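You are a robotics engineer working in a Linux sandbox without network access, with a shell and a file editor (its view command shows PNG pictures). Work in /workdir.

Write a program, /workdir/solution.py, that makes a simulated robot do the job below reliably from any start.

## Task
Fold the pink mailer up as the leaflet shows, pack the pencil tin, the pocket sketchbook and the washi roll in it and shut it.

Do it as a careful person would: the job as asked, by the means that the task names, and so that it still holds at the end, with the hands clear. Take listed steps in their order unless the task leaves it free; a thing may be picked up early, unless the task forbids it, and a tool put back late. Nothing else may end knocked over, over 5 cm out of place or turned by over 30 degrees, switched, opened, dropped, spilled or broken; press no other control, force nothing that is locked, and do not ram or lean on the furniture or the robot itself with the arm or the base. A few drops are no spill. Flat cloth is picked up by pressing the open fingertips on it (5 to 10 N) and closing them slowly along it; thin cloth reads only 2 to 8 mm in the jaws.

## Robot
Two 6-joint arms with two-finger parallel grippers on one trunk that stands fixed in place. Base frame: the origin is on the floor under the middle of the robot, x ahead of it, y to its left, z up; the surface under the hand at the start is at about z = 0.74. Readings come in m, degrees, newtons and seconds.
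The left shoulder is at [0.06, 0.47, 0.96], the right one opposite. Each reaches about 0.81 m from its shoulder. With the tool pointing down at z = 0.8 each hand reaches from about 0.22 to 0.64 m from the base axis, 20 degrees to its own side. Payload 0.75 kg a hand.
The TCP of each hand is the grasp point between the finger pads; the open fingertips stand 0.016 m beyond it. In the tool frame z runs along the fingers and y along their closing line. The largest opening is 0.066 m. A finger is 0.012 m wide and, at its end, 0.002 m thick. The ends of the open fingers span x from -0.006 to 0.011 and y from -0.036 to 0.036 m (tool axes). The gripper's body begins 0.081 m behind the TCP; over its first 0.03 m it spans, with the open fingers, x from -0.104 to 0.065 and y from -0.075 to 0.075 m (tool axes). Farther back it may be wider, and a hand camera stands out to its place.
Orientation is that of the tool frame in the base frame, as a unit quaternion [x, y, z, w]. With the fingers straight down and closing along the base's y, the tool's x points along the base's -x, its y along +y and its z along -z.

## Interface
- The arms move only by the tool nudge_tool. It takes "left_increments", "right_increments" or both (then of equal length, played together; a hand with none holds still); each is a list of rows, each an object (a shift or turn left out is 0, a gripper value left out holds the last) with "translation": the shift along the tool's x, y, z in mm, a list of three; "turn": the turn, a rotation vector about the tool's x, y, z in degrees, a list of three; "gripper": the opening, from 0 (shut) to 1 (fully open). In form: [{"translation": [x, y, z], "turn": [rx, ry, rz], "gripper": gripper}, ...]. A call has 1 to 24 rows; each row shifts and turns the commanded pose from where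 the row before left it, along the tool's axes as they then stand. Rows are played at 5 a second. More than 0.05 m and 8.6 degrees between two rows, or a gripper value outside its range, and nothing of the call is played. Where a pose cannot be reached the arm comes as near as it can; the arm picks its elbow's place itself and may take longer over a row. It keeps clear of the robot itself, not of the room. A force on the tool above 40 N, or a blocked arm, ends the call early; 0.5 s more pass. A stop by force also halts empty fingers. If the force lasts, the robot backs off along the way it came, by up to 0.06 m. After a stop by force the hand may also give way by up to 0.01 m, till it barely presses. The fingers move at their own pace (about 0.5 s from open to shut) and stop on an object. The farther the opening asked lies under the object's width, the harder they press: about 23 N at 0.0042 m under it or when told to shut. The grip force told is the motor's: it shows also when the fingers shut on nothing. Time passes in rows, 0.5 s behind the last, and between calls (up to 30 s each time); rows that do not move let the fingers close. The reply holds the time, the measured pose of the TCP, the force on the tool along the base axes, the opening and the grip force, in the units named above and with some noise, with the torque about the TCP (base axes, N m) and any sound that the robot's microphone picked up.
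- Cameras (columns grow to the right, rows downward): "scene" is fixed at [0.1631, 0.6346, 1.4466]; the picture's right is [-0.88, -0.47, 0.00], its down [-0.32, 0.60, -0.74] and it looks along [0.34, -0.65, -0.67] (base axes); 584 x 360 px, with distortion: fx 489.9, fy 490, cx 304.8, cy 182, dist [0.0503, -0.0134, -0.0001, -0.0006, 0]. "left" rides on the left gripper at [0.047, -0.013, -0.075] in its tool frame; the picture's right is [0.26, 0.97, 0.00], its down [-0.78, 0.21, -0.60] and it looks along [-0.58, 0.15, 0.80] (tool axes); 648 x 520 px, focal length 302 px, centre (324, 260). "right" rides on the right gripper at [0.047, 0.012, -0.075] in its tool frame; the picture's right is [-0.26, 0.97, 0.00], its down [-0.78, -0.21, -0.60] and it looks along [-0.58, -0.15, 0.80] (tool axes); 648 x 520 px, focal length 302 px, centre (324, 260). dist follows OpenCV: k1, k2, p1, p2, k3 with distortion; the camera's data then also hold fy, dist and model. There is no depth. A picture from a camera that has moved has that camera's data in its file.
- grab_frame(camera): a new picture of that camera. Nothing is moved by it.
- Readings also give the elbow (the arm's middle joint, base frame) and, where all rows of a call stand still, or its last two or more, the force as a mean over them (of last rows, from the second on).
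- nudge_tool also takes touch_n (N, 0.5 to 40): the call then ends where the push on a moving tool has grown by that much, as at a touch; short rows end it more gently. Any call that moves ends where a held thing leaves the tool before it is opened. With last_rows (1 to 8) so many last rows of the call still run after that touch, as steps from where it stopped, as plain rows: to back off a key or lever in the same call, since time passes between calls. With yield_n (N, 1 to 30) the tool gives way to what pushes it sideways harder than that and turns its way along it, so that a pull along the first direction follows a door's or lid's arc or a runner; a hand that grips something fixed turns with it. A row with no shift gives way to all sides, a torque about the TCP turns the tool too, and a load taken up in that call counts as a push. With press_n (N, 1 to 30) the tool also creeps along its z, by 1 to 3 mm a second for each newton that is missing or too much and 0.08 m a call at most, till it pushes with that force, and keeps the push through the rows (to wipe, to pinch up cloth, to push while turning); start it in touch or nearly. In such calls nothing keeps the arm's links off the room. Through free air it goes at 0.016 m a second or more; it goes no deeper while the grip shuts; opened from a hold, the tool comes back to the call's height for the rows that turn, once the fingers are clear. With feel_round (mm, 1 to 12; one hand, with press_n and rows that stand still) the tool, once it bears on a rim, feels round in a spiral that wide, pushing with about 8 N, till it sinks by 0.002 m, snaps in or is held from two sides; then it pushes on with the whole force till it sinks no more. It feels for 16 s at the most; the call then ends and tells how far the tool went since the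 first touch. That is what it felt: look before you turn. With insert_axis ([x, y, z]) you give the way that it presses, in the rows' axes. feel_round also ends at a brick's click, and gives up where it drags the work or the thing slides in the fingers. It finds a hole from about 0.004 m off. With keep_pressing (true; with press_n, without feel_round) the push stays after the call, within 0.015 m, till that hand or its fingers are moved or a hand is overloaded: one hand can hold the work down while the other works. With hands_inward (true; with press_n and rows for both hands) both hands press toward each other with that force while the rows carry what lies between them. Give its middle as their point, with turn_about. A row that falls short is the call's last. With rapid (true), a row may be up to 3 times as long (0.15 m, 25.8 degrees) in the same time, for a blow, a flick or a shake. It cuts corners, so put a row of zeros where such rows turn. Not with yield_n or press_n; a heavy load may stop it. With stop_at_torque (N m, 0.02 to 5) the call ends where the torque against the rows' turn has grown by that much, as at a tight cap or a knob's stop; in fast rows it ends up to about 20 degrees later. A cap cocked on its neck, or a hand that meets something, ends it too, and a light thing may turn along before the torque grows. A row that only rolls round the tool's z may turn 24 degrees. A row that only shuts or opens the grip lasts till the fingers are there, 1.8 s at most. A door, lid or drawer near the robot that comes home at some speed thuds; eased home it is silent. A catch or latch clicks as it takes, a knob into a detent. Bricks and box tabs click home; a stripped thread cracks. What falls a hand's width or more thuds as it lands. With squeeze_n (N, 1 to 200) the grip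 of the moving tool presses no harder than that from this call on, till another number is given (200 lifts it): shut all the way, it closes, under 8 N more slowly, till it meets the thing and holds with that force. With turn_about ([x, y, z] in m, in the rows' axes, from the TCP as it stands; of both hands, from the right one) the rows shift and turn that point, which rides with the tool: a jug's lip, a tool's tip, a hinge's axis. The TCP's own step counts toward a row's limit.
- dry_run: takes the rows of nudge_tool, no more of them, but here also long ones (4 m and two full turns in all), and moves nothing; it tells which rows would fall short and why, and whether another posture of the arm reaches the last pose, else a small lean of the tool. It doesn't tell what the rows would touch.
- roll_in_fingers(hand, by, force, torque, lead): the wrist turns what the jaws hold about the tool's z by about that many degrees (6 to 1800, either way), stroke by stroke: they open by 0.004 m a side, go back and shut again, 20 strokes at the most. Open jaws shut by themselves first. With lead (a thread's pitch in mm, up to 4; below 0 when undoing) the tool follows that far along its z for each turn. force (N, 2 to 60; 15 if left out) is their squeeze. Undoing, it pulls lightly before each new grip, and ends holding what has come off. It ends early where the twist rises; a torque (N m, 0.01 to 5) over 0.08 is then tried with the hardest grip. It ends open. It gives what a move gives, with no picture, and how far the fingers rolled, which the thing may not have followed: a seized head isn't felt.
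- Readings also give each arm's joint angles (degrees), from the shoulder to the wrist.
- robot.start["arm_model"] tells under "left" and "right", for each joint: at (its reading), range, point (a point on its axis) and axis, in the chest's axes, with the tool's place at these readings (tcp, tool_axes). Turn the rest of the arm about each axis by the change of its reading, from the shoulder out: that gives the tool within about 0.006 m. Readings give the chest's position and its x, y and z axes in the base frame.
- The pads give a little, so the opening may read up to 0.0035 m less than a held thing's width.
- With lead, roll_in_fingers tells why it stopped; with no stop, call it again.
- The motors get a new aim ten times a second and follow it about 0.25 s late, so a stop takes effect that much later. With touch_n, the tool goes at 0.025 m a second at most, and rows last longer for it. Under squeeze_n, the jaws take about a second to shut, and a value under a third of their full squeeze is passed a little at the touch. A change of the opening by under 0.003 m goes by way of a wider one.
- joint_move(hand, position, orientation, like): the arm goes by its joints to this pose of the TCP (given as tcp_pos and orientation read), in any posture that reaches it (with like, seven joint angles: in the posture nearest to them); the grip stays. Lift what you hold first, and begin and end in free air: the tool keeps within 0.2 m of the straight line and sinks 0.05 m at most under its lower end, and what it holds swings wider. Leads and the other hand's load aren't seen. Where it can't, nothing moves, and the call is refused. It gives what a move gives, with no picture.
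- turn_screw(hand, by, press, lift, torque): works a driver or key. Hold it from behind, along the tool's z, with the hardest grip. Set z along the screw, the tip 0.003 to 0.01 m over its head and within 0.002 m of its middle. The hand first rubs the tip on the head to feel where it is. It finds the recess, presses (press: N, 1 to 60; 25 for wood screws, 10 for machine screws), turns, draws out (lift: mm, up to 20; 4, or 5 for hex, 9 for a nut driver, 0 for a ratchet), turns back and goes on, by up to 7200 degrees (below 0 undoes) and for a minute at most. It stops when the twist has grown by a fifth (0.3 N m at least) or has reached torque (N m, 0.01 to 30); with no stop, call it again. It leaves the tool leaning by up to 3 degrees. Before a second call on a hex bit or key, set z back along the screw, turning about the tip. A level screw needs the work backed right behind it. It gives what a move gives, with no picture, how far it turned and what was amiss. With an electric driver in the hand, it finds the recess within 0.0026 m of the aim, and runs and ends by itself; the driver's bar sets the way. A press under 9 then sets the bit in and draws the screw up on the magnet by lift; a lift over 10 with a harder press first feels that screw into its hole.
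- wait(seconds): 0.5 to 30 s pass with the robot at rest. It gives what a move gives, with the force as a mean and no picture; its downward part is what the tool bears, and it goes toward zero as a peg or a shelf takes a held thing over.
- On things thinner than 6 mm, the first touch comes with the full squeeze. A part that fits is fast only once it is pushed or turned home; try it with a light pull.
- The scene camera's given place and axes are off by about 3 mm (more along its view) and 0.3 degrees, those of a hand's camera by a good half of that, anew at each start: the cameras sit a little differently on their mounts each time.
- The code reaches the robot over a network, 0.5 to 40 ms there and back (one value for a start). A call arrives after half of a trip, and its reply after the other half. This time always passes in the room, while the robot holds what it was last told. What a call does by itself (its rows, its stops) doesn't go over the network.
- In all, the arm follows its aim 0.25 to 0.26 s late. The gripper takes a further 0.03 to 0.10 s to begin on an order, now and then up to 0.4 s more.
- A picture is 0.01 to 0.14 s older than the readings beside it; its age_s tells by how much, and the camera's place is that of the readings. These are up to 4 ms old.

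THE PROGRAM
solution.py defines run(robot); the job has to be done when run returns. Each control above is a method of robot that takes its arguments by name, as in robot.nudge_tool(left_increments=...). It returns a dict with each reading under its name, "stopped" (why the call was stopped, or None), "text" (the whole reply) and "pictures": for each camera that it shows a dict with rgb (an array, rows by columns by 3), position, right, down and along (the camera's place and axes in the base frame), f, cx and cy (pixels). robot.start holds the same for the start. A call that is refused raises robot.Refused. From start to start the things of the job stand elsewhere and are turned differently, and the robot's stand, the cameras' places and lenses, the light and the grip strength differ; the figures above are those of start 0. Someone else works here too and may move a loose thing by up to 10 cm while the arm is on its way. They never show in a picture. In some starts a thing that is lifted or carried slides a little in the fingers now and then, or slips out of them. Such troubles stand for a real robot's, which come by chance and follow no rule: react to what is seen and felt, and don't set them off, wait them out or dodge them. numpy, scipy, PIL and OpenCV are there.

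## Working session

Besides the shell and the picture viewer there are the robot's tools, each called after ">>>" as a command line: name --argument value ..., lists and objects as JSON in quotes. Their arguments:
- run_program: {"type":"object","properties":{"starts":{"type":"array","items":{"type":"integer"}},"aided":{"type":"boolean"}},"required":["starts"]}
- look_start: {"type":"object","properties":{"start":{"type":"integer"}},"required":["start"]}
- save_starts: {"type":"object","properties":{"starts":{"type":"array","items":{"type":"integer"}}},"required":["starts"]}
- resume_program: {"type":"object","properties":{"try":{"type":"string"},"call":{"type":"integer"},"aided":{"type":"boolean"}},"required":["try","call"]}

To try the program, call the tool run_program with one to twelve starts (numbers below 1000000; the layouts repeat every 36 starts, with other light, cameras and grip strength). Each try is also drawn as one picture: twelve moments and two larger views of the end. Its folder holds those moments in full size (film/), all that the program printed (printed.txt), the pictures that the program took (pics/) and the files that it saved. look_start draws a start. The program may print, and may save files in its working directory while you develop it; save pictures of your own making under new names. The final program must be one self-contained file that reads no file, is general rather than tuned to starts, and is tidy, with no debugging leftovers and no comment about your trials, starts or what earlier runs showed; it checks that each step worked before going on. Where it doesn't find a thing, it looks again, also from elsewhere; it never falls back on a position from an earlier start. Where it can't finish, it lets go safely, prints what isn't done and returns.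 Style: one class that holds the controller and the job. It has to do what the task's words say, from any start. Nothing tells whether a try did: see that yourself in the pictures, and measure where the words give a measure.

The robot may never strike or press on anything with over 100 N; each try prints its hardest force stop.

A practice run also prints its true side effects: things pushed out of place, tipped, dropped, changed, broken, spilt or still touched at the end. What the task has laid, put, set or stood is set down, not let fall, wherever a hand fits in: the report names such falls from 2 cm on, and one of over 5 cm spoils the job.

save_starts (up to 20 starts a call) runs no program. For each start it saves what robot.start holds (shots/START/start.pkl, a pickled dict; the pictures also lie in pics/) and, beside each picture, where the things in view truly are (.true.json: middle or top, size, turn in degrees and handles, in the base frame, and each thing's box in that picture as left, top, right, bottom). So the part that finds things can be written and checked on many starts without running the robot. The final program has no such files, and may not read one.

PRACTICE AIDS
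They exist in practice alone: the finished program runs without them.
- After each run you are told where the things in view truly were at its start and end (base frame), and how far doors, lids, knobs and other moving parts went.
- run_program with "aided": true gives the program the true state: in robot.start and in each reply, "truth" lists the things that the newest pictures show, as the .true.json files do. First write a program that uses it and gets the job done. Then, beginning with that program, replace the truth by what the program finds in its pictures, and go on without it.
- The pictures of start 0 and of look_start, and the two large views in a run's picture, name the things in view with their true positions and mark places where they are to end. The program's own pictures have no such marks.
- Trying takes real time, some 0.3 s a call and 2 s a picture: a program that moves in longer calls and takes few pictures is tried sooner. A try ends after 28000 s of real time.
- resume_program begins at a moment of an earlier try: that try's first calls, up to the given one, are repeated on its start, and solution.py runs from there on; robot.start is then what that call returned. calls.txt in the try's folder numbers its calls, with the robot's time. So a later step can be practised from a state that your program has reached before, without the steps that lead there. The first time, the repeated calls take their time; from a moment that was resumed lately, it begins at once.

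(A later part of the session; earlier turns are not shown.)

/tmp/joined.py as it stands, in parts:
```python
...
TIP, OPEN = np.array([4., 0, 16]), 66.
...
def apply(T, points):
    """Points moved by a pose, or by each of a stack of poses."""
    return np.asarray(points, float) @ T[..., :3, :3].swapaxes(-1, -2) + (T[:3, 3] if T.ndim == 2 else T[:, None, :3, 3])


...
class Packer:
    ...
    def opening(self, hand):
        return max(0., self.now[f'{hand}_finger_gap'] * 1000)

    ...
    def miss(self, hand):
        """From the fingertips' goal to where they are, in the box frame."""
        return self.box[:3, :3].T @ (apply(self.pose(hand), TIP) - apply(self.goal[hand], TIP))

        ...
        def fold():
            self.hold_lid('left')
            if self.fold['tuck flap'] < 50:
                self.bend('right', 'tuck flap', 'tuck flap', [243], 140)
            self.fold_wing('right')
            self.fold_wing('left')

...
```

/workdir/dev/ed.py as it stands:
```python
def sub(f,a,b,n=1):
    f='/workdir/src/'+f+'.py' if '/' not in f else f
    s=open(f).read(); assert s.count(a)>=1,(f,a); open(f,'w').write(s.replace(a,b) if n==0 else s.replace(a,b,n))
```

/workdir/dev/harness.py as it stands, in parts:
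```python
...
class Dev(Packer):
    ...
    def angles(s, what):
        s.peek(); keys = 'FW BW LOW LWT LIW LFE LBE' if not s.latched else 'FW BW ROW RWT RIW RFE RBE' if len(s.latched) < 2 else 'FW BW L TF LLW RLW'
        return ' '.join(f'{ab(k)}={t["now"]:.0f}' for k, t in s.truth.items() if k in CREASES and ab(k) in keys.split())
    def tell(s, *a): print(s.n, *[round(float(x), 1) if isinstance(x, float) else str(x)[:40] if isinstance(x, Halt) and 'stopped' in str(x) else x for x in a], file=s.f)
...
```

```bash
cd /workdir; ./f 111_start2 | cut -c1-130; echo; ./f 111_start9 | tail -22 | cut -c1-130
```

```text
36 calibrated 23.3 87 [-0.3 -0.1 -0. 1.7 -1. 0.7] [-0. 0.2 -0.2 -0.2 -0.5 0.2]
45 frame [2.5 -0.8] -0.1
45 survey 0.0 235.7 655.7 [446.3 168.9] -91.0
59 (374,-164,-103) d(-4,1,-0) RIW=11
65 pinched 2.0 [0.2 2. 2.5]
73 (369,-129,-90) d(-1,-1,-0) RIW=21
87 (370,-130,-90) d(1,1,0) LIW=10
105 (378,-129,-87) d(-1,8,3) LIW=22(!27)
112 NOTE right hand out of reach, approached as far as the arm can: row 1 (row 1: the arm can't take that pose from this posture; 
112 TROUBLE the right arm fell short
115 RECOVER right [5.1 -14.5 -30.6] 2.4
119 (361,-125,-87) d(-5,-17,0) LIW=22(!26) RLW=17
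128 pressed [2.1 -0.2 1.5] [1.8 -0.6 -0.2]
136 (360,-128,-88) d(3,-2,-1) BW=44 L=1 LIW=21(!26) RLW=20
145 pressed [-1. 6.1 12.2] [-0.1 1.7 0.6]
153 (355,-131,-90) d(3,-5,-2) BW=70 L=1 RLW=19
158 pinched 1.9 [0.5 0.7 2.1]
166 (371,-125,-89) d(0,-2,1) LIW=26 RLW=19 RIW=22
179 (371,-127,-89) d(2,-1,0) FW=15
189 pressed [-2.7 -0.4 1.6] [-0.5 0.8 0.2]
198 (373,-127,-88) d(0,3,1) FW=72
206 pressed [0.3 -1.3 -0.4] [2. -1.2 -0.7]
214 (373,-127,-88) d(-0,0,0) FW=63 LFE=87
223 pressed [-0.5 -2.7 -1.2] [-1.5 2.4 -0.3]
231 (374,-128,-88) d(1,1,-0) FW=61 RFE=90
242 pressed [-4. 4.3 -1.3] [-0.6 0.4 -0.6]
250 (375,-127,-88) d(-1,1,-0) BW=56 LBE=89
259 pressed [2.7 0.9 -1.6] [-0.5 1.2 -0.2]
268 (374,-127,-88) d(-0,-0,-0) BW=58 RBE=90
280 pressed [0.8 -0.6 1.4] [-0.1 0.8 -0.5]
288 (375,-126,-88) d(-1,1,0) LOW=4 LWT=2 LIW=22(!26)
297 pressed [1.7 -3. 0.4] [0.8 -0.4 -0.5]
305 (376,-125,-88) d(-1,1,0) LOW=15 LWT=2 LIW=22(!26)
312 pressed [2.3 -2.3 1.5] [0.2 1. -0.2]
320 (377,-123,-88) d(-1,1,0) LOW=25 LWT=3 LIW=22(!26)
320 AGAIN folding the left outer wall: it did not hold
325 (377,-123,-88) d(0,0,-0) LIW=22(!26)
334 pressed [-0.1 -0. 1.9] [0.6 -0.1 -0.4]
342 (377,-123,-88) d(-0,0,0) LOW=41 LWT=-1 LIW=30
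349 pinched 2.1 [-1.4 -1.2 0.1]
357 (346,-52,-90) d(2,1,-0) FW=62 LIW=28 RLW=18 RIW=21
363 braced 116 0.0 [2.8 0.9 -2.7] FW=93 BW=59 LFE=88 LIW=27 LBE=88
369 (336,-54,-91) d(2,-10,-1) FW=72 RFE=82
376 braced 116 0.0 [-1.3 0.5 1.4] BW=93 FW=72 LBE=88
382 (345,-59,-90) d(5,8,1) BW=71
388 braced 116 21.8 [1.5 0.9 -0.4] BW=90 FW=84 LBE=88
393 (345,-59,-90) d(1,0,0) FW=86 BW=91 RLW=13
396 lid [3.7 -2.4 4.6]
401 (345,-59,-90) d(-0,0,-0) FW=86 BW=91 L=-52
403 braced 20.2 [-0.2 0.3 0.1] BW=91 FW=86 LBE=88 LIW=27 LFE=86
410 rolled 32.8 [-0.1 -0.8 -1.9] LOW=90 LIW=136 LBE=90 LWT=22 LFE=90 BW=91 FW=86
411 pinched 8.5 [1.3 -1.8 -2.9]
417 seated 8.8 [-0.6 -2.9 -8.8] 35 24.5 LOW=90 LIW=117 LBE=90 LFE=90 LWT=63 BW=91 FW=86
424 seated 0.0 [1.3 -1.9 -1.1] 21 27.1 LIW=86 LWT=34 LBE=88 LOW=52 LFE=88 BW=91 FW=86
433 (345,-59,-89) d(-0,-0,0) FW=73 BW=66 LFE=85 LOW=52 LWT=35 LIW=75
438 braced 117 20.3 [-0.3 1.5 0.2] BW=90 FW=84 LBE=88
443 (345,-58,-89) d(-1,1,-0) FW=85 BW=91
445 braced 18.7 [-1.2 -0. 0.7] BW=91 FW=85 LBE=88
449 rolled 31.9 [-5.4 2.5 -5.5] LBE=90 LOW=90 LIW=116 LWT=50 LFE=89 BW=91
450 pinched 8.7 [1.8 -0.4 -3.5]
455 seated 9.3 [-0.4 -0.8 -8.2] 28 21.1 LOW=90 LBE=90 LIW=118 LFE=90 LWT=62 BW=91
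463 seated 0.0 [-1. -0.9 -1.1] 28 29.5 LIW=84 LWT=36 LBE=88 LOW=53 LFE=88 BW=91
472 (344,-59,-89) d(1,-1,1) FW=73 BW=66 LFE=86 LOW=52 LWT=37 LIW=76 RBE=90
478 braced 117 19.6 [0.5 1.1 -0.3] BW=91 FW=85 LBE=88
483 (345,-58,-89) d(-1,0,0) FW=86 BW=92 LWT=34
485 braced 17.9 [-0.4 0.1 0. ] BW=92 FW=86 LBE=88
491 rolled 32.6 [-5.2 2.4 -3.4] LOW=90 LBE=90 LIW=118 LWT=48 LFE=89 BW=91
492 pinched 8.6 [1.8 -0.2 -1.9]
497 seated 8.4 [-0.6 -0.1 -2.2] 28 25.4 LOW=90 LIW=119 LBE=90 LWT=61 LFE=90 BW=91
504 seated 0.1 [0.1 -0.6 -0.8] 21 26.3 LIW=84 LBE=88 LWT=36 LOW=51 LFE=90 BW=92
513 (344,-59,-88) d(0,-1,1) FW=73 BW=66 LFE=86 LOW=50 LWT=39(!35) LIW=75
513 AGAIN locking the left wall: it did not hold
518 (344,-59,-88) d(0,0,0)
523 braced 117 20.5 [0.4 0.9 0.3] BW=91 FW=84 LIW=73
528 (344,-58,-88) d(-1,0,-0) FW=85 BW=92
530 braced 18.8 [0. -0.1 0.3] BW=92 FW=86 LBE=88
535 rolled 32.0 [-2.3 2. -3. ] LOW=89 LBE=89 LIW=114 LWT=49 LFE=89 BW=91
536 pinched 8.5 [2. -0. -2.1]
542 seated 8.5 [-0.7 -0.1 -4.4] 35 26.0 LOW=90 LIW=117 LBE=90 LWT=63 LFE=90 BW=91
549 seated 0.0 [-0.3 -0.4 -1. ] 21 25.2 LIW=83 LBE=88 LWT=37 LOW=50 LFE=88 BW=92
558 (343,-58,-87) d(1,-1,1) FW=73 BW=66 LFE=84 LBE=86 LOW=50 LWT=34 LIW=76(!73)
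564 braced 117 20.6 [1.2 1.3 0.3] BW=90 FW=84 LBE=88
569 (344,-57,-87) d(-1,1,0) FW=85 BW=91
571 braced 18.7 [-0. 0.3 1. ] BW=91 FW=85 LBE=88
575 rolled 32.4 [-3.9 2.1 -4. ] LOW=89 LBE=89 LIW=115 LWT=50 LFE=89 BW=91
576 pinched 8.7 [2.2 0.2 -3.1]
581 seated 9.2 [-0.5 -0.6 -7.8] 28 21.6 LOW=90 LIW=117 LBE=90 LFE=90 LWT=62 BW=91
590 seated 0.0 [0.8 -0.6 -0.4] 28 32.0 LIW=85 LBE=88 LWT=36 LOW=51 LFE=90 BW=91
599 (343,-58,-87) d(1,-1,1) FW=73 BW=66 LFE=84 LBE=86 LOW=50 LWT=34 LIW=76
603 braced 117 20.2 [0. 1.3 0.2] BW=89 FW=84 LBE=88
608 (344,-58,-87) d(-1,1,0) FW=85 BW=90 RIW=22(!19)
610 braced 18.3 [-1. 0. 0.7] BW=90 FW=85 LBE=88
616 rolled 32.0 [-6. 1.7 -5. ] LOW=90 LBE=90 LIW=116 LWT=51 LFE=89 BW=90
617 pinched 8.9 [1.7 -0.9 -3. ]
623 seated 8.9 [-0.7 -1.7 -7.6] 35 25.1 LOW=90 LIW=116 LBE=90 LFE=90 LWT=63 BW=90 FW=86
632 seated 0.0 [1.2 0.4 -0.8] 28 30.2 LIW=85 LBE=88 LWT=35 LOW=52 LFE=90 BW=91
641 (343,-58,-86) d(0,-1,1) FW=73 BW=66 LFE=84 LBE=87 LOW=50 LWT=33 LIW=77(!73)
641 AGAIN locking the left wall: it did not hold
641 HALT locking the left wall: it did not hold

243 TROUBLE the right back ear is out of reach
248 (372,-118,-89) d(-0,-0,-0) BW=58 RBE=-4
248 TROUBLE the right back ear is out of reach
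253 (372,-118,-89) d(0,0,0) BW=59 RBE=-4
253 AGAIN folding the right back ear: the right back ear is out of reach
258 (372,-118,-89) d(0,0,0)
258 TROUBLE the right back ear is out of reach
263 (372,-118,-89) d(-0,0,-0) BW=58 RBE=-4
263 TROUBLE the right back ear is out of reach
268 (372,-118,-89) d(-0,-0,0) BW=58 RBE=-4
268 TROUBLE the right back ear is out of reach
273 (372,-118,-89) d(0,0,0) BW=58 RBE=-4
273 AGAIN folding the right back ear: the right back ear is out of reach
278 (372,-118,-89) d(-0,0,-0)
278 TROUBLE the right back ear is out of reach
283 (372,-118,-89) d(0,0,-0) BW=58 RBE=-4
283 TROUBLE the right back ear is out of reach
288 (372,-118,-89) d(0,-0,0) BW=58 RBE=-4
288 TROUBLE the right back ear is out of reach
293 (372,-118,-89) d(0,0,-0) BW=58 RBE=-4
293 AGAIN folding the right back ear: the right back ear is out of reach
293 HALT folding the right back ear: the right back ear is out of reach
```

```bash
cd /workdir; for r in 099 100 101 102 103 104 105; do for d in runs/${r}_*; do echo $d; grep -E "rolled|pinched|seated|click|pressed [0-9]|released" $d/out.txt | sed 's/  */ /g' | cut -c1-140 | tail -8; done; done; for s in 3 6 7; do echo; ./f 111_start$s | grep -E "rolled|seated|pinched 8|STOP" | head -5| cut -c1-130; done
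```

```text
runs/099_start20
364 rolled 11.7 [21.5 1.5 37.3] LIW=75 LWT=38 LOW=85 LBE=89 LFE=135 BW=92 FW=89
368 pinched 0.0 [16.4 1.1 30.7]
370 pinched 0.0 [14.8 1.4 29.2]
374 released 0.0 [14.5 1.6 28.9] LIW=100 LWT=22 LOW=78 LFE=92 LBE=87 FW=90 BW=85
419 rolled 12.1 [23.6 3.6 36.3] LIW=79 LWT=34 LOW=84 LBE=89 LFE=141 BW=92 FW=90
423 pinched 0.1 [25.7 2.2 28.8]
425 pinched 0.1 [25.6 2. 28.1]
429 released 0.1 [25.2 1.8 27.5] LIW=92 LWT=24 LOW=84 LFE=128 LBE=87 FW=91 BW=64
runs/100_start20
335 pinched 18.6 [ 4. -1.8 1.3]
337 pinched 17.1 [ 3.5 -1.5 1.2]
341 released 17.8 [1.2 1. 1.5] LWT=88 LIW=77 LOW=89 LBE=89 LFE=89 BW=83 FW=83
380 pinched 1.7 [-0.7 0.1 -3.8]
413 rolled 13.1 [2. 3.9 3.2] RWT=14 RBE=88 RIW=62 ROW=55 RFE=90 FW=73 BW=69
416 pinched 0.2 [ 1. 0.9 -1.6]
417 pinched 0.2 [ 1.1 0.9 -1.7]
419 released 0.2 [ 1.2 0.9 -1.8] RBE=88 RWT=3 RIW=35 ROW=64 BW=62 RFE=90 FW=73
runs/101_start20
333 rolled 18.3 [4. 4.2 8.8] LWT=98 LIW=63 LOW=90 LBE=89 LFE=90 BW=86 FW=88
333 MARK rolled 62s cpu6
342 NOTE heard: click
348 released 24.5 [-0.7 1.7 2.5] [ 1.6 -2.4 -1.6] LOW=90 LIW=95 LFE=89 LWT=84 LBE=89 FW=88 BW=85
runs/102_start29
runs/103_start29
421 seated 2.2 [-3.6 0.8 0. ] 27.5 LBE=85 LFE=84 LOW=20 LWT=1 LIW=18 BW=92 FW=85
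447 rolled 31.7 [-6.8 1.1 -4.1] LBE=88 LFE=88 LOW=27 LWT=1 BW=91 LIW=18 FW=85
448 pinched 2.0 [-0.9 -1. -3.4]
452 seated 2.0 [-3.4 -1.3 -4.6] 17.1 LOW=30 LBE=86 LFE=86 LWT=1 LIW=18 BW=92 FW=86
455 pinched 2.0 [ 1.4 -1. 0.4]
459 seated 2.0 [-2.8 -1.4 -0.7] 23.6 LFE=86 LBE=87 LOW=31 LWT=1 LIW=18 BW=92 FW=86
462 pinched 2.4 [ 1.7 -1.1 -0.3]
466 seated 2.4 [-3. -1.5 -1.5] 24.7 LFE=86 LBE=86 LOW=28 LWT=1 LIW=18 BW=92 FW=86
runs/104_start29
468 seated 8.7 [ 2.1 1.9 -0.8] 21.7 LOW=90 LIW=100 LWT=80 BW=91 FW=90
485 pinched 1.7 [ 0.7 -0.1 -1. ]
520 rolled 31.9 [ 2.9 -2.3 -4.4] RIW=63 ROW=89 RFE=89 RBE=89 RWT=98 FW=86
521 pinched 8.5 [ 2.1 -1.4 -3.5]
525 seated 8.5 [ 5.8 -3.2 -5.5] 14.2 ROW=90 RIW=103 RFE=90 RBE=90 RWT=77 FW=86
528 pinched 8.8 [ 0.7 -2.5 -1.7]
530 NOTE heard: click
532 seated 8.1 [ 5. -3.8 -4. ] 20.2 ROW=90 RIW=100 RFE=90 RBE=90 RWT=80 FW=86
runs/105_start29
519 rolled 32.2 [ 3.1 0.2 -1.9] RIW=63 ROW=89 RBE=89 RFE=89 RWT=98 BW=90
520 pinched 8.3 [ 1.7 -0.1 -0.5]
527 seated 8.4 [ 1.2 -0.2 -1. ] 42 27.9 ROW=90 RIW=106 RBE=90 RFE=90 RWT=74
532 NOTE heard: click
535 seated 0.1 [ 0.1 0.2 -2.6] 21 25.0 RWT=95 RIW=85 ROW=90 RBE=89 RFE=89

340 rolled 31.7 [-3.5 -0.5 -3.7] LOW=90 LIW=131 LFE=90 LBE=90 LWT=32 FW=92 BW=87
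341 pinched 8.5 [1.7 -2. -2.7]
346 seated 8.4 [-0.2 -1.7 -2.2] 28 26.9 LOW=90 LIW=118 LFE=90 LBE=90 LWT=61 FW=91 BW=87
355 seated 0.0 [-2.8 -3.1 -2.2] 28 36.7 LIW=84 LWT=36 LFE=89 LBE=84 LOW=48 FW=91 BW=87
381 rolled 31.9 [-7.4 1.7 -4.8] LOW=90 LIW=122 LBE=90 LWT=46 LFE=90 BW=92 FW=86

324 rolled 32.4 [0.2 1.3 0.7] LOW=90 LIW=134 LBE=90 LWT=23 LFE=90 BW=92 FW=83
325 pinched 8.8 [1.3 -0.2 -1.2]
330 seated 8.7 [-0.2 -0.2 -1.1] 28 26.8 LOW=90 LIW=119 LBE=90 LWT=60 LFE=90 BW=91 FW=83
338 seated 0.0 [-0.2 -0.7 -0.9] 28 27.2 LWT=76 LIW=83 LOW=88 LBE=89 LFE=89 BW=91
363 rolled 32.4 [-6.5 1.7 -4.5] LOW=90 LIW=112 LBE=90 LWT=55 LFE=90 BW=91 FW=84

350 rolled 31.8 [-1.2 3.4 1.2] LOW=90 LIW=136 LBE=90 LWT=22 LFE=90 BW=86 FW=89
351 pinched 8.4 [-0.1 2.2 -2.1]
355 seated 8.4 [-0.4 2.4 -0.2] 21 25.9 LOW=90 LIW=119 LBE=90 LWT=61 LFE=90 BW=86 FW=89
365 seated 0.0 [-2.2 0.2 -0. ] 28 37.3 LIW=85 LWT=35 LBE=89 LOW=51 LFE=89 FW=89 BW=86
391 rolled 31.7 [-5.2 2.7 -5. ] LOW=90 LIW=118 LBE=89 LFE=89 LWT=48 BW=87 FW=89
```

```bash
cd /workdir; ./o 111_start2 409 424 | cut -c1-150; ./o 105 | head -0; grep -n "def seat" -A32 src_bak_090/c_job.py | head -60
```

```text
409 . l 23 F [-2.2 1.9 4.1] ask [-0. 1.9 -3.7] tip [-71.1 7.3 13.7] miss [-0.1 -0.8 -1.9] gap 32.8 bias [-0.2 -0.2 -0.1]
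410 rolled 32.8 [-0.1 -0.8 -1.9] LOW=90 LIW=136 LBE=90 LWT=22 LFE=90 BW=91 FW=86
411 . l 9 F [2.9 -6.1 -4.1] ask [0. 0. 0.] tip [-78.7 6.2 13.1] miss [1.3 -1.8 -2.9] gap 8.5 bias [-0.2 -0.2 -0.1]
411 pinched 8.5 [1.3 -1.8 -2.9]
412 . l 2 F [-5.5 8.5 12.6] ask [0. 0. -7.] tip [-78.6 6.4 12.9] miss [0.1 -1.7 -0.2] gap 8.5 bias [-0.2 -0.2 -0.1]
413 . l 2 F [-3.5 5.8 18.3] ask [0. 0. -14.] tip [-78.7 6.5 12.9] miss [0. -1.6 -0.2] gap 8.5 bias [-0.2 -0.2 -0.1]
414 . l 2 F [-1.9 2.9 22.1] ask [0. 0. -21.] tip [-78.9 6.5 12.1] miss [-0.2 -1.6 -0.9] gap 8.6 bias [-0.2 -0.2 -0.1]
415 . l 2 F [1.2 -3.3 21.8] ask [0. 0. -28.] tip [-79. 6. 8.7] miss [-0.3 -2.1 -4.4] gap 8.7 bias [-0.2 -0.2 -0.1]
416 . l 2 F [3. -5.1 23.8] ask [0. 0. -35.] tip [-79.3 5.1 4.3] miss [-0.6 -2.9 -8.8] gap 8.8 bias [-0.2 -0.2 -0.1]
417 seated 8.8 [-0.6 -2.9 -8.8] 35 24.5 LOW=90 LIW=117 LBE=90 LFE=90 LWT=63 BW=91 FW=86
418 . l 2 F [0.4 -0.4 -0.3] ask [0. 0. 0.] tip [-78.9 4.8 4.6] miss [-0.2 -3.3 -8.4] gap 8.5 bias [-0.2 -0.2 -0.1]
419 . l 3 F [3.9 -8. -3.4] ask [0. 0. 0.] tip [-74.1 7.1 19.1] miss [4.8 -1. 3.1] gap 27.8 bias [-0.2 -0.2 -0.1]
420 . l 8 F [-0.5 2.7 1.7] ask [0. 0. 0.] tip [-76.1 6. 70.7] miss [-0.7 -2.1 -3.3] gap 0.0 bias [-0.2 -0.2 -0.1]
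421 . l 2 F [0.3 0.1 11.2] ask [0. 0. -7.] tip [-74. 6.1 67.1] miss [1.4 -2. -0.9] gap 0.0 bias [-0.2 -0.2 -0.1]
422 . l 2 F [1.5 -3.3 19.8] ask [0. 0. -14.] tip [-74.1 6.1 67. ] miss [1.3 -2. -1. ] gap 0.0 bias [-0.2 -0.2 -0.1]
423 . l 2 F [0.9 0.2 27.1] ask [0. 0. -21.] tip [-74.1 6.2 66.9] miss [1.3 -1.9 -1.1] gap 0.0 bias [-0.2 -0.2 -0.1]
424 seated 0.0 [1.3 -1.9 -1.1] 21 27.1 LIW=86 LWT=34 LBE=88 LOW=52 LFE=88 BW=91 FW=86
249:    def seat(self, hand, braced):
250-        """Pinches the rolled wall, leaning out of the way of the other hand, which presses its ridge till the tab clicks."""
251-        s, far, names = SIDE[hand], OTHER[hand], tuple(f'{hand} {part}' for part in SIDE_WALL)
252-        upright = aim(-Z, X * np.sign(self.here(hand).pose[0, 1]))
253-        alongs = [pointing(90 - s * (90 - azimuth), tilt) for tilt in (24, 32, 16, 40) for azimuth in (-15, -30, 0, -45)]
254-        turns = [aim(along, np.cross(along, spin(Z, yaw) @ X)) for along in alongs for yaw in (0, 180, 25, -25, 155, 205)]
255-        presses = np.array([way(np.array([76 * s, y, 68.5]), R).pose for R in turns for y in (24, 36, 12)])
256-        room = np.min([self.reach(far, presses, 0), self.reach(far, presses @ frame(p=-45 * Z), 0),
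257-                       hand_distance(presses, 0, card_points(self.fold), BODY) - 5,
258-                       hand_distance(presses, 0, card_points(self.fold, names), FINGERS) + 2], 0)
259-        options = []
260-        for tilt, y in itertools.product((32, 24, 40, 46), (0, -8, 8, 16)):
261-            pinch = way(np.array([80 * s, y, 35]), spin(X, tilt) @ upright, 20)
262-            free = np.minimum(room, min(8, self.clearance(hand, [pinch], names) + 4))
263-            for sunk, allowed in (0, 0), (45, 6):
264-                apart_by = hand_distance(frame(p=-sunk * Z) @ presses[free > -6], 0, self.arm_points(hand, pinch))
265-                free[free > -6] = np.minimum(free[free > -6], apart_by + allowed)
266-            options.append((free.max(), pinch, Way(presses[free.argmax()], 0., np.zeros(3), {})))
267-        free, pinch, press = max(options, key=lambda option: option[0])
268-        if free <= -6:
269-            raise Halt(f'no room to press the {names[1]}')
270-        self.say('seat', free, apply(pinch.pose, TIP), pinch.pose[:3, 2] * 100, apply(press.pose, TIP), press.pose[:3, 2] * 100, press.pose[:3, 0] * 100)
271-        clicks = self.clicks
272-        self.move({hand: [pinch]}, 40)
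273-        self.settle(hand, 2, 2)
274-        self.move({hand: [pinch._replace(gap=0)]}, rest=6, squeeze_n=6)
275-        self.say('pinched', self.opening(hand), self.miss(hand))
276-        if braced:
277-            self.rock()
278-        self.move({hand: [pinch._replace(gap=0)]}, rest=4, squeeze_n=22)
279-        self.say('pinched', self.opening(hand), self.miss(hand))
280-        self.let_go()
281-        self.move({hand: [pinch._replace(gap=0)]}, rest=2, squeeze_n=3)
```

```bash
cd /workdir; grep MARK runs/111_start2/out.txt | sed -n 20,34p; ./o 104 | sed -n 1,40p | cut -c1-150
```

```text
288 MARK folding the left outer wall 443s cpu38
305 MARK folding the left outer wall 462s cpu39
325 MARK folding the left outer wall 483s cpu42
342 MARK  503s cpu44
357 MARK locking the left wall 519s cpu46
357 MARK  519s cpu46
369 MARK  531s cpu47
433 MARK locking the left wall 612s cpu51
472 MARK locking the left wall 649s cpu52
518 MARK locking the left wall 690s cpu55
558 MARK locking the left wall 732s cpu57
599 MARK locking the left wall 773s cpu60
641 MARK end 815s cpu63
322 MARK STAGE roll the left wall over 0s
322 place [345. -50.]
322 MARK locking the left wall 0s
322 MARK 0s
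326 braced 116 0.0 [-0.3 1.8 -0.4] BW=93 FW=71
332 LOOK 1094/1225 (339,-53,-89) d(3,2,3) BW=69 LWT=-3(!1) LIW=21(!18) RLW=17 err -1.2 0.4 0.2
336 braced 116 22.9 [0.8 1.7 1.3] BW=89 FW=84
341 LOOK 752/863 (339,-55,-89) d(1,0,-0) FW=85 BW=91 RLW=11 err 0.2 0.4 0.1
344 lid [4.1 -2.3 4.3]
349 LOOK 532/666 (340,-55,-89) d(-0,0,0) FW=85 BW=91 L=-52 LIW=21(!18) RLW=15 err 0.0 0.8 0.1
351 braced 21.7 [-0.2 0.6 1.6] BW=90 FW=85 LBE=88 LFE=88 LIW=18
357 rolled 32.5 [-3. -0.5 -2.1] LIW=64 LOW=89 LBE=89 LFE=89 LWT=97 FW=86 BW=90
358 pinched 8.5 [0.4 -0.9 -1.3]
362 seated 8.5 [0.4 -1.2 -1.6] 19.9 LOW=90 LIW=110 LFE=90 LBE=90 LWT=70 BW=90 FW=86
365 pinched 8.5 [5.6 0.3 1.7]
369 seated 8.6 [5.3 -1.2 1.1] 24.8 LOW=90 LIW=111 LBE=90 LFE=90 LWT=69 BW=91 FW=86
372 pinched 9.3 [6.7 -0.9 3. ]
376 seated 9.4 [6. -2.1 2.1] 23.8 LOW=90 LIW=108 LBE=90 LWT=72 LFE=90 BW=91 FW=87
387 LOOK 1044/1183 (338,-59,-87) d(5,-2,2) FW=82 LOW=90 LWT=91(!74) LIW=56(!106) RBE=90 err -1.4 0.3 -0.1
387 MARK locking the left wall 101s
391 braced 116 23.1 [-1.1 0.1 1. ] BW=90 FW=90 LIW=105
396 LOOK 775/942 (338,-60,-87) d(1,0,-0) FW=92 BW=90 LWT=91(!74) LIW=59(!105) RBE=96 RIW=23(!19) err -0.2 0.6 -0.1
398 braced 21.9 [-1.2 0.2 0.6] BW=90 FW=91 LIW=105 LWT=74 LOW=90
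403 rolled 32.2 [-7.4 1.6 -6.7] LOW=90 LIW=105 LWT=74 BW=90 FW=91
404 pinched 8.8 [0.2 1.6 -3.7]
408 seated 8.9 [-0.9 -2.2 -5.9] 17.1 LOW=90 LIW=104 LWT=76 BW=90 FW=91
411 pinched 8.4 [1. 2.6 -2. ]
415 seated 8.4 [0. -0. -3.5] 17.9 LOW=90 LIW=103 LWT=77 BW=90 FW=91
418 pinched 8.8 [0.9 3.9 -2.1]
422 seated 8.8 [0.3 2. -3.1] 25.0 LOW=90 LIW=101 LWT=79 BW=90 FW=91
432 LOOK 1167/1335 (336,-59,-85) d(-1,-2,2) BW=82 LFE=94(!90) LOW=88 LWT=104(!79) LIW=77(!100) RBE=90 RIW=20 err -1.3 0.5 -0.1
432 MARK locking the left wall 172s
437 braced 116 22.8 [-1. 1.3 1.1] BW=90 FW=89 LIW=100 LWT=79
442 LOOK 712/864 (336,-61,-85) d(1,0,0) FW=90 BW=91 LWT=100(!79) LIW=76(!100) err 0.1 0.8 -0.3
444 braced 22.2 [-1.3 1. 0.5] BW=91 FW=89 LIW=100 LWT=79 LOW=90
449 rolled 32.1 [-7.9 1.1 -6.3] LOW=90 LIW=100 LWT=79 BW=91 FW=90
450 pinched 9.2 [0. 0.8 -3.6]
454 seated 8.5 [-1.2 -3.3 -6.1] 16.2 LOW=90 LIW=102 LWT=79 BW=91 FW=90
457 pinched 8.9 [1.7 2.7 -0.6]
461 seated 9.0 [1.2 0.9 -1.7] 21.9 LOW=90 LIW=101 LWT=80 BW=91 FW=90
```

```bash
cd /workdir; cat >> dev/harness.py <<'E'

class Steps(Dev):
    step = False
    def move(s, hand, ways, *a, **k):
        if not s.step: return super().move(hand, ways, *a, **k)
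        for i, w in enumerate(ways):
            super().move(hand, [w], *a, **(k if i == len(ways) - 1 else {x: v for x, v in k.items() if x != 'rest'}))
            s.tell('W', hand[0], *[round(v) for v in w.fold.values()][:3], 'gap', round(w.gap), s.opening(hand), 'tip', apply(w.pose, TIP), s.miss(hand), s.angles(''))
    def travel(s, *a):
        st, s.step = s.step, False; super().travel(*a); s.step = st
E
./r 111_start2 357 "s.stand_walls('right'); s.mark('stood'); s.step=True; s.roll_over('left',()); s.mark('rolled')" Steps; for s in 3 6 7; do ./f 111_start$s | grep -B12 -m1 "rolled" | grep -E "LIW|LWT" | tail -2; done
```

```text
290 (349,-50,-90) d(0,4,-0) FW=63 LIW=20 RLW=24 RIW=20
340 rolled 31.7 [-3.5 -0.5 -3.7] LOW=90 LIW=131 LFE=90 LBE=90 LWT=32 FW=92 BW=87
277 (349,-49,-90) d(-1,4,-0) FW=60 LOW=35 LIW=23 RLW=23 RIW=23
324 rolled 32.4 [0.2 1.3 0.7] LOW=90 LIW=134 LBE=90 LWT=23 LFE=90 BW=92 FW=83
306 (347,-51,-90) d(1,2,-0) FW=59 LOW=36 LIW=25 RLW=22 RIW=20
350 rolled 31.8 [-1.2 3.4 1.2] LOW=90 LIW=136 LBE=90 LWT=22 LFE=90 BW=86 FW=89
```

>>> resume_program --try "111_start2" --call 357 --aided true

```text
start 2: the program ran to its end; ended at 722 s after 71 calls; force stops 0; side effects: parcel left inner is still touched; parcel right front ear is still touched; parcel right back ear is still touched; picture: runs/112_start2/film.png
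truly, at the start (base frame, m): pink mailer middle [0.369, -0.168, 0.741], turned -103.0 degrees; pencil tin middle [0.519, 0.169, 0.754], turned -86.0 degrees; pink mailer inside top [0.373, -0.169, 0.743], turned -103.0 degrees; pocket sketchbook middle [0.365, 0.172, 0.754], turned -7.0 degrees; washi roll middle [0.443, 0.17, 0.754], turned -91.0 degrees; pink mailer back wall middle [0.45, -0.186, 0.741], turned to -0.0 degrees (shut 90.0, open 0.0); pink mailer left outer wall middle [0.395, -0.056, 0.741], turned to -0.0 degrees (shut 90.0, open 0.0); order board middle [0.443, 0.17, 0.745], turned -91.0 degrees; pink mailer left back ear middle [0.471, -0.086, 0.741], turned to 0.0 degrees (shut 90.0, open 0.0); pink mailer front wall middle [0.289, -0.149, 0.741], turned to 0.0 degrees (shut 90.0, open 0.0); pink mailer left wall top middle [0.402, -0.022, 0.741], turned to -0.0 degrees (shut 90.0, open 0.0); pink mailer left front ear middle [0.312, -0.05, 0.741], turned to -0.0 degrees (shut 90.0, open 0.0); pink mailer right outer wall middle [0.344, -0.28, 0.741], turned to -0.0 degrees (shut 90.0, open 0.0); pink mailer right back ear middle [0.426, -0.286, 0.741], turned to 0.0 degrees (shut 90.0, open 0.0); pink mailer left inner wall middle [0.41, 0.011, 0.741], turned to -0.0 degrees (shut 90.0, open 0.0); pink mailer lid middle [0.529, -0.204, 0.741], turned to -0.0 degrees (shut 90.0, open 0.0)
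truly, at the end (base frame, m): pink mailer middle [0.336, -0.056, 0.741], turned -88.0 degrees; pink mailer inside top [0.34, -0.056, 0.743], turned -88.0 degrees; pocket sketchbook middle [0.365, 0.172, 0.754], turned -7.0 degrees; pink mailer left outer wall middle [0.333, 0.027, 0.773], turned to 90.5 degrees (shut 90.0, open 0.0); pink mailer left inner wall middle [0.334, 0.012, 0.782], turned to 137.0 degrees (shut 90.0, open 0.0); pink mailer left back ear middle [0.361, 0.024, 0.771], turned to 90.3 degrees (shut 90.0, open 0.0); pink mailer left front ear middle [0.304, 0.023, 0.772], turned to 90.3 degrees (shut 90.0, open 0.0); pink mailer left wall top middle [0.333, 0.025, 0.808], turned to 20.0 degrees (shut 90.0, open 0.0); pink mailer right back ear middle [0.367, -0.134, 0.771], turned to 93.3 degrees (shut 90.0, open 0.0); pink mailer right front ear middle [0.309, -0.135, 0.772], turned to 94.0 degrees (shut 90.0, open 0.0); pink mailer right outer wall middle [0.34, -0.171, 0.742], turned to 0.6 degrees (shut 90.0, open 0.0); pink mailer back wall middle [0.387, -0.055, 0.773], turned to 91.5 degrees (shut 90.0, open 0.0); pink mailer front wall middle [0.284, -0.058, 0.773], turned to 89.5 degrees (shut 90.0, open 0.0); pink mailer right lid wing middle [0.422, -0.148, 0.842], turned to 13.3 degrees (shut 90.0, open 0.0); pink mailer right wall top middle [0.341, -0.206, 0.742], turned to 1.2 degrees (shut 90.0, open 0.0); pink mailer left lid wing middle [0.42, 0.042, 0.838], turned to 0.1 degrees (shut 90.0, open 0.0)
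truly, parts that move: pink mailer back wall turns from 90 (shut) to 0 (open) degrees: -0 at the start, -0.1 to 143.4 on the way, 91.5 at the end; pink mailer left outer wall turns from 90 (shut) to 0 (open) degrees: -0 at the start, -0.2 to 90.5 on the way, 90.5 at the end; pink mailer left back ear turns from 90 (shut) to 0 (open) degrees: 0 at the start, -12.2 to 165.3 on the way, 90.3 at the end; pink mailer front wall turns from 90 (shut) to 0 (open) degrees: 0 at the start, 0 to 140.1 on the way, 89.5 at the end; pink mailer left wall top turns from 90 (shut) to 0 (open) degrees: -0 at the start, -1.7 to 20 on the way, 20 at the end; pink mailer left front ear turns from 90 (shut) to 0 (open) degrees: -0 at the start, -6.5 to 164.8 on the way, 90.3 at the end; pink mailer right outer wall turns from 90 (shut) to 0 (open) degrees: -0 at the start, -0.4 to 4.4 on the way, 0.6 at the end; pink mailer right back ear turns from 90 (shut) to 0 (open) degrees: 0 at the start, -11.7 to 169.9 on the way, 93.3 at the end
```

```bash
cd /workdir; ./o 112 | tail -19 | cut -c1-150
```

```text
392 LOOK 629/694 (339,-57,-89) d(0,0,0) FW=91 BW=92 err 0.7 0.4 -0.0
395 lid [3.6 -2.4 4.5]
400 LOOK 610/664 (339,-57,-88) d(-0,0,0) FW=91 BW=92 L=-51 err 0.4 0.4 0.1
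402 braced 19.6 [0. 0.8 -1.4] BW=92 FW=90 LIW=27 LBE=88 LFE=86
402 MARK stood 48s
407 W l 40 -1 27 gap 13 12.8 tip [-170.5 0. 76. ] [0.5 -0.7 -0.6] LIW=27 LWT=1 BW=92 FW=90 LOW=39 LBE=88
409 W l 40 -1 27 gap 13 12.8 tip [-160.5 0. 76. ] [3.4 -2.4 1.4] LIW=27 LWT=1 LOW=40 BW=92 FW=90 LBE=88 LFE=86
411 W l 53 8 30 gap 13 12.8 tip [-133. 0. 92.4] [3.2 -2.1 2.8] LIW=27 LWT=1 LOW=58 BW=92 FW=90 LBE=88 LFE=87
413 W l 65 17 33 gap 13 12.8 tip [-102.4 0.2 98.3] [1.2 -2.5 -0.3] LIW=31 LWT=3 LOW=73 LBE=89 LFE=88 BW=92 FW=90
415 W l 78 26 35 gap 23 22.8 tip [-77.6 0.7 91.8] [-0.4 -1.5 -0.1] LIW=43 LWT=7 LOW=84 LBE=89 LFE=89 BW=92 FW=90
417 W l 90 35 38 gap 48 47.6 tip [-65.1 2.1 74.5] [-0.6 -0.7 -2.3] LWT=15 LIW=63 LOW=90 LBE=90 LFE=90 BW=92 FW=90
419 W l 90 46 50 gap 50 47.7 tip [-63.2 2.2 60.1] [-1. -0.2 -1.9] LWT=14 LIW=88 LOW=90 LBE=90 LFE=90 BW=92 FW=90
421 W l 90 57 63 gap 45 45.3 tip [-64.9 1.3 46. ] [-1.2 0.5 -0.5] LWT=13 LIW=110 LOW=90 LBE=90 LFE=90 BW=92 FW=90
423 W l 90 68 74 gap 35 35.3 tip [-69.2 0.5 35.8] [-1.8 1.4 0.5] LIW=132 LWT=11 LOW=90 LBE=90 LFE=90 BW=92 FW=90
425 W l 90 80 76 gap 28 27.7 tip [-73.4 0.2 30.3] [1. 1.5 3.7] LIW=140 LOW=90 LWT=12 LBE=90 LFE=90 BW=92 FW=90
427 W l 90 82 76 gap 32 32.6 tip [-71. 0.2 15.7] [0.5 0.3 0.3] LOW=90 LIW=137 LBE=90 LFE=90 LWT=20 BW=92 FW=90
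428 rolled 32.6 [0.5 0.3 0.3] LOW=90 LIW=137 LBE=90 LFE=90 LWT=20 BW=92 FW=90
428 MARK rolled 78s
428 MARK end 78s
```

```bash
cd /workdir/dev; python - <<'E'
from ed import sub
sub('c_job', """        stages = [*np.linspace((first[0], 30, 66), (90, 30, 66), 4)] if again else [*np.linspace(first, np.maximum(first, (90, 35, 38)), 5), (90, 46, 50)]
        stages += [(90, 57, 63), (90, 68, 74), (90, 80, 76), (90, 82, 76, 207)]
""", """        if again:
            stages = [*np.linspace((first[0], 42, 54, 176), (90, 42, 54, 176), 4)]
        else:
            stages = [*np.linspace((*first, 174), (90, 30, first[2] + 3, 166), 5), (90, 50, 30, 166), (90, 70, 32, 169)]
        stages += [(90, 82, 40, 178), (90, 88, 54, 190), (90, 92, 64, 198), (90, 94, 64, 207)]
""")
sub('c_job', """            def at(outer, top, inner, x=192):
                fold = dict(zip(names, (outer, top, inner, 90, 90) if outer > 80 else (outer, top, inner)))
                if again and outer < 90:
                    w, turn = at(90, top, inner), """, """            def at(outer, top, inner, x):
                fold = dict(zip(names, (outer, top, inner, 90, 90) if outer > 80 else (outer, top, inner)))
                if again and outer < 90:
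                    w, turn = at(90, top, inner, x), """)
sub('c_job', """T[:3, 2] * 2 - Z * 3 * (x > 192), fold)""", """T[:3, 2] * (100 / (x - 146) if outer > 80 else 2) - Z * 3 * (x > 200), fold)""")
sub('c_job', '''        """Rolls a raised side wall over its ears: one finger takes the inner wall round, the other backs the outer wall."""
''', '''        """Rolls a raised side wall over its ears: one finger takes the inner wall round, the other backs the outer wall.

        It pushes close to the double crease at first, so that both of its lines fold.
        """
''')
E
cd ..; ./r 112_start2 402 "s.step=True; s.roll_over('left',()); s.mark('rolled'); s.step=False; s.seat('left'); s.let_go(); s.look()" Steps
```

```text
(no output)
```

>>> resume_program --try "112_start2" --call 402 --aided true

```text
start 2: the program ran to its end; ended at 745 s after 54 calls; force stops 0; side effects: none; picture: runs/113_start2/film.png
truly, at the start (base frame, m): pink mailer middle [0.369, -0.168, 0.741], turned -103.0 degrees; pencil tin middle [0.519, 0.169, 0.754], turned -86.0 degrees; pink mailer inside top [0.373, -0.169, 0.743], turned -103.0 degrees; pocket sketchbook middle [0.365, 0.172, 0.754], turned -7.0 degrees; washi roll middle [0.443, 0.17, 0.754], turned -91.0 degrees; pink mailer back wall middle [0.45, -0.186, 0.741], turned to -0.0 degrees (shut 90.0, open 0.0); pink mailer left outer wall middle [0.395, -0.056, 0.741], turned to -0.0 degrees (shut 90.0, open 0.0); order board middle [0.443, 0.17, 0.745], turned -91.0 degrees; pink mailer left back ear middle [0.471, -0.086, 0.741], turned to 0.0 degrees (shut 90.0, open 0.0); pink mailer front wall middle [0.289, -0.149, 0.741], turned to 0.0 degrees (shut 90.0, open 0.0); pink mailer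 left wall top middle [0.402, -0.022, 0.741], turned to -0.0 degrees (shut 90.0, open 0.0); pink mailer left front ear middle [0.312, -0.05, 0.741], turned to -0.0 degrees (shut 90.0, open 0.0); pink mailer right outer wall middle [0.344, -0.28, 0.741], turned to -0.0 degrees (shut 90.0, open 0.0); pink mailer right back ear middle [0.426, -0.286, 0.741], turned to 0.0 degrees (shut 90.0, open 0.0); pink mailer left inner wall middle [0.41, 0.011, 0.741], turned to -0.0 degrees (shut 90.0, open 0.0); pink mailer lid middle [0.529, -0.204, 0.741], turned to -0.0 degrees (shut 90.0, open 0.0)
truly, at the end (base frame, m): pink mailer middle [0.336, -0.056, 0.741], turned -88.0 degrees; pencil tin middle [0.519, 0.169, 0.754], turned -86.0 degrees; pink mailer inside top [0.34, -0.056, 0.743], turned -88.0 degrees; pocket sketchbook middle [0.365, 0.172, 0.754], turned -7.0 degrees; washi roll middle [0.443, 0.17, 0.754], turned -91.0 degrees; pink mailer left inner wall middle [0.332, 0.039, 0.811], turned to 64.2 degrees (shut 90.0, open 0.0); pink mailer left wall top middle [0.331, 0.066, 0.794], turned to 38.7 degrees (shut 90.0, open 0.0); pink mailer right lid wing middle [0.462, -0.146, 0.819], turned to 13.4 degrees (shut 90.0, open 0.0); pink mailer left back ear middle [0.376, 0.026, 0.778], turned to 88.1 degrees (shut 90.0, open 0.0); pink mailer left front ear middle [0.294, 0.024, 0.777], turned to 85.6 degrees (shut 90.0, open 0.0); pink mailer left lid wing middle [0.457, 0.043, 0.814], turned to 0.1 degrees (shut 90.0, open 0.0); pink mailer right back ear middle [0.381, -0.135, 0.778], turned to 88.9 degrees (shut 90.0, open 0.0); pink mailer left outer wall middle [0.332, 0.047, 0.766], turned to 51.3 degrees (shut 90.0, open 0.0); pink mailer right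 front ear middle [0.3, -0.138, 0.777], turned to 89.3 degrees (shut 90.0, open 0.0); pink mailer lid middle [0.46, -0.052, 0.814], turned to -49.6 degrees (shut 90.0, open 0.0); pink mailer back wall middle [0.4, -0.054, 0.771], turned to 66.3 degrees (shut 90.0, open 0.0)
truly, parts that move: pink mailer back wall turns from 90 (shut) to 0 (open) degrees: -0 at the start, -0 to 92.8 on the way, 66.3 at the end; pink mailer left outer wall turns from 90 (shut) to 0 (open) degrees: -0 at the start, -0 to 90.4 on the way, 51.3 at the end; pink mailer left back ear turns from 90 (shut) to 0 (open) degrees: 0 at the start, 0 to 90.7 on the way, 88.1 at the end; pink mailer front wall turns from 90 (shut) to 0 (open) degrees: 0 at the start, 0 to 92.7 on the way, 72.5 at the end; pink mailer left wall top turns from 90 (shut) to 0 (open) degrees: -0 at the start, -0 to 71.1 on the way, 38.7 at the end; pink mailer left front ear turns from 90 (shut) to 0 (open) degrees: -0 at the start, -0 to 90.2 on the way, 85.6 at the end; pink mailer right outer wall turns from 90 (shut) to 0 (open) degrees: -0 at the start, -0 to 1.1 on the way, 0.8 at the end; pink mailer right back ear turns from 90 (shut) to 0 (open) degrees: 0 at the start, 0 to 96.6 on the way, 88.9 at the end
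```

```bash
cd /workdir; ./o 113 | tail -24 | cut -c1-150; ./o 111_start9 195 243 | grep -v "\. [lr] " | cut -c1-150
```

```text
407 W l 40 -1 27 gap 13 12.8 tip [-163.3 0. 59.5] [-0.2 -1. -1.5] LIW=27 LWT=1 LOW=39 BW=92 FW=90 LBE=88 LFE=86
409 W l gap 13 12.8 tip [-163.3 0. 59.5] [0.8 2. 1.8] LIW=27 LWT=1 LOW=39 BW=92 FW=90 LBE=88 LFE=86
411 W l gap 13 12.8 tip [-163.3 0. 59.5] [-1.2 -0.1 -1.6] LIW=27 LWT=1 LOW=39 BW=92 FW=90 LBE=88 LFE=86
413 W l 40 -1 27 gap 13 12.8 tip [-153.3 0. 59.5] [2. -3.2 0.6] LIW=27 LWT=1 LOW=40 LBE=88 LFE=86 BW=92 FW=90
415 W l 53 7 28 gap 13 12.8 tip [-134.5 0. 72. ] [1.8 -2.2 1.9] LIW=27 LWT=1 LOW=55 LBE=88 LFE=86 BW=92
417 W l 65 15 29 gap 13 12.7 tip [-113.8 0.1 78.6] [0.1 -2.3 -0.5] LIW=27 LWT=1 LOW=69 LBE=89 LFE=88 BW=92
419 W l 78 22 30 gap 13 12.8 tip [-93.8 0.3 79.6] [-1.2 -1. -2.4] LIW=27 LWT=2 LOW=83 LBE=89 LFE=89 BW=92
421 W l 90 30 30 gap 20 19.3 tip [-78.6 0.8 74.7] [-3. -0.8 -4.2] LWT=25 LIW=48 LOW=90 LBE=91 LFE=90 BW=92
423 W l 90 50 30 gap 23 23.2 tip [-76.5 1. 69.6] [-2.6 -0.3 -3.2] LWT=50 LIW=47 LOW=90 LBE=91 LFE=90 BW=92
425 W l 90 70 32 gap 27 27.7 tip [-73.8 1.1 62.2] [-2.3 0.7 -1.9] LWT=65 LIW=51 LOW=90 LBE=90 LFE=90 BW=91
427 W l 90 82 40 gap 33 33.2 tip [-70.6 0.9 50.9] [-2. 0.1 -0.9] LWT=67 LIW=64 LOW=90 LBE=90 LFE=90 BW=91
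429 W l 90 88 54 gap 35 33.1 tip [-69.8 0.5 35. ] [-2.7 1.6 -0.8] LWT=69 LIW=82 LOW=90 LBE=90 LFE=90 BW=91 FW=89
431 W l 90 92 64 gap 30 33.1 tip [-71.9 0.2 23.5] [-3.2 1.4 0.6] LOW=90 LIW=90 LWT=70 LBE=90 LFE=90 BW=91 FW=89
433 W l 90 94 64 gap 32 33.1 tip [-70.9 0.2 14.3] [-5.2 0.8 -4.7] LOW=89 LIW=95 LBE=89 LFE=89 LWT=71 BW=91 FW=89
434 rolled 33.1 [-5.2 0.8 -4.7] LOW=89 LIW=95 LBE=89 LFE=89 LWT=71 BW=91 FW=89
434 MARK rolled 38s
435 pinched 8.6 [1.4 -0.5 -4.4]
439 seated 8.5 [-0.2 -0.6 -1.2] 21 25.9 LOW=90 LIW=111 LBE=90 LFE=90 LWT=69 BW=91 FW=89
447 seated 0.0 [-0.8 -0. -0.9] 21 26.1 LIW=76 LWT=42 LBE=88 LOW=57 LFE=88 BW=92
456 LOOK 1147/1358 (338,-57,-88) d(0,-1,0) FW=73 BW=66 LFE=86 LOW=80(!51) LWT=99(!39) LIW=72(!64) RBE=90 err 0.5 0.0 -0.1
456 MARK end 64s
197 travel left 16 14 7
198 travel right 20 14 6
202 LOOK 1054/1151 (372,-119,-89) d(-1,0,-0) FW=64 LFE=92 err 0.3 -0.2 0.0
202 MARK folding the right front ear 308s
202 hold 6 [-10. 0. 5.2] [39.3 10.5 -91.4]
202 tool [-65.7 29.3 -69.5]
202 travel left 18 14 28
207 travel right -5 -7 21
212 pressed [1.5 -2.3 -5.2] [-0.9 0.2 0.9]
215 travel left 25 14 6
216 travel right 16 12 11
220 LOOK 1167/1223 (372,-118,-89) d(-1,-0,0) FW=59 RFE=90 err 0.4 0.0 0.0
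220 MARK folding the left back ear 340s
220 hold 6 [10. 0. 5.2] [-39.3 10.5 -91.4]
220 tool [70.4 -15. -69.5]
220 travel right 15 14 16
224 travel left 1 -1 23
230 pressed [-0.7 2. -2.1] [0.3 -0.7 -1.1]
233 travel left 22 14 12
234 travel right 19 14 6
238 LOOK 1172/1240 (372,-118,-89) d(0,0,-0) BW=58 LBE=87 err 0.5 0.2 -0.1
238 MARK folding the right back ear 374s
238 hold 6 [-10. 0. 5.2] [39.3 10.5 -91.4]
238 TROUBLE the right back ear is out of reach
238 travel left 21 14 1
239 travel right 19 14 1
243 LOOK 1170/1238 (372,-118,-89) d(-0,0,-0) BW=58 RBE=-4 err 0.5 0.1 -0.1
243 MARK folding the right back ear 378s
243 hold 6 [-10. 0. 5.2] [39.3 10.5 -91.4]
243 TROUBLE the right back ear is out of reach
243 travel left 21 14 1
```

```bash
cd /workdir; ./o 113 418 434 | grep "\. l" | cut -c1-120; cd dev; python - <<'E'
from ed import sub
sub('c_job', """            stages = [*np.linspace((first[0], 42, 54, 176), (90, 42, 54, 176), 4)]
        else:
            stages = [*np.linspace((*first, 174), (90, 30, first[2] + 3, 166), 5), (90, 50, 30, 166), (90, 70, 32, 169)]
        stages += [(90, 82, 40, 178), (90, 88, 54, 190), (90, 92, 64, 198), (90, 94, 64, 207)]
""", """            stages = [*np.linspace((first[0], 42, 54, 166), (90, 42, 54, 166), 4)]
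        else:
            stages = [*np.linspace((*first, 174), (90, 30, first[2] + 3, 166), 5), (90, 52, 32, 162)]
        stages += [(90, 75, 30, 158), (90, 97, 26, 157), (90, 97, 32, 168), (90, 97, 42, 184), (90, 97, 56, 196), (90, 96, 62, 207)]
""")
sub('c_job', """T[:3, 2] * (100 / (x - 146) if outer > 80 else 2) - Z * 3 * (x > 200), fold)""", """T[:3, 2] * (90 / (x - 146) if outer > 80 else 2) - Z * down, fold)""")
sub('c_job', """                w = way(point, R, gap, finger, T[:3, 2] * (90""", """                down = 11 if x < 160 else 3 * (x > 200)
                w = way(point, R, gap, finger, T[:3, 2] * (90""")
E
cd ..; ./r 112_start2 402 "s.step=True; s.roll_over('left',()); s.mark('rolled'); s.step=False; s.seat('left'); s.let_go(); s.look()" Steps
```

```text
418 . l 2 F [-2.8 5.1 1.9] ask [0. -1.5 -1.3] tip [-95. -0.6 77.3] miss [-1.2 -1. -2.4] gap 12.8 bias [-0.2 -0.2 -0.2]
420 . l 2 F [-3.8 9. 6.1] ask [0.1 -2.5 -4.3] tip [-81.6 -0. 70.5] miss [-3. -0.8 -4.2] gap 19.3 bias [-0.2 -0.2 -0.2]
422 . l 2 F [-2.6 8.1 8.7] ask [0. -0.9 -4.9] tip [-79.1 0.7 66.3] miss [-2.6 -0.3 -3.2] gap 23.2 bias [-0.2 -0.2 -0.2]
424 . l 2 F [-1.9 3. 5.4] ask [-0. 0.9 -4.3] tip [-76.2 1.7 60.3] miss [-2.3 0.7 -1.9] gap 27.7 bias [-0.2 -0.2 -0.2]
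426 . l 2 F [-2.7 4.5 4.4] ask [-0. 1.7 -2.7] tip [-72.6 1. 49.9] miss [-2. 0.1 -0.9] gap 33.2 bias [-0.2 -0.2 -0.2]
428 . l 2 F [-1.8 4.4 3. ] ask [-0. 1.8 -1.4] tip [-72.5 2.1 34.2] miss [-2.7 1.6 -0.8] gap 33.1 bias [-0.2 -0.2 -0.2]
430 . l 2 F [-2.6 5.1 2.4] ask [-0. 1.8 -0.8] tip [-75.1 1.5 24. ] miss [-3.2 1.4 0.6] gap 33.1 bias [-0.2 -0.2 -0.2]
432 . l 2 F [-1.9 3.4 2.6] ask [-0. 1.5 -3.6] tip [-76.2 1. 9.6] miss [-5.2 0.8 -4.7] gap 33.1 bias [-0.2 -0.2 -0.2]
```

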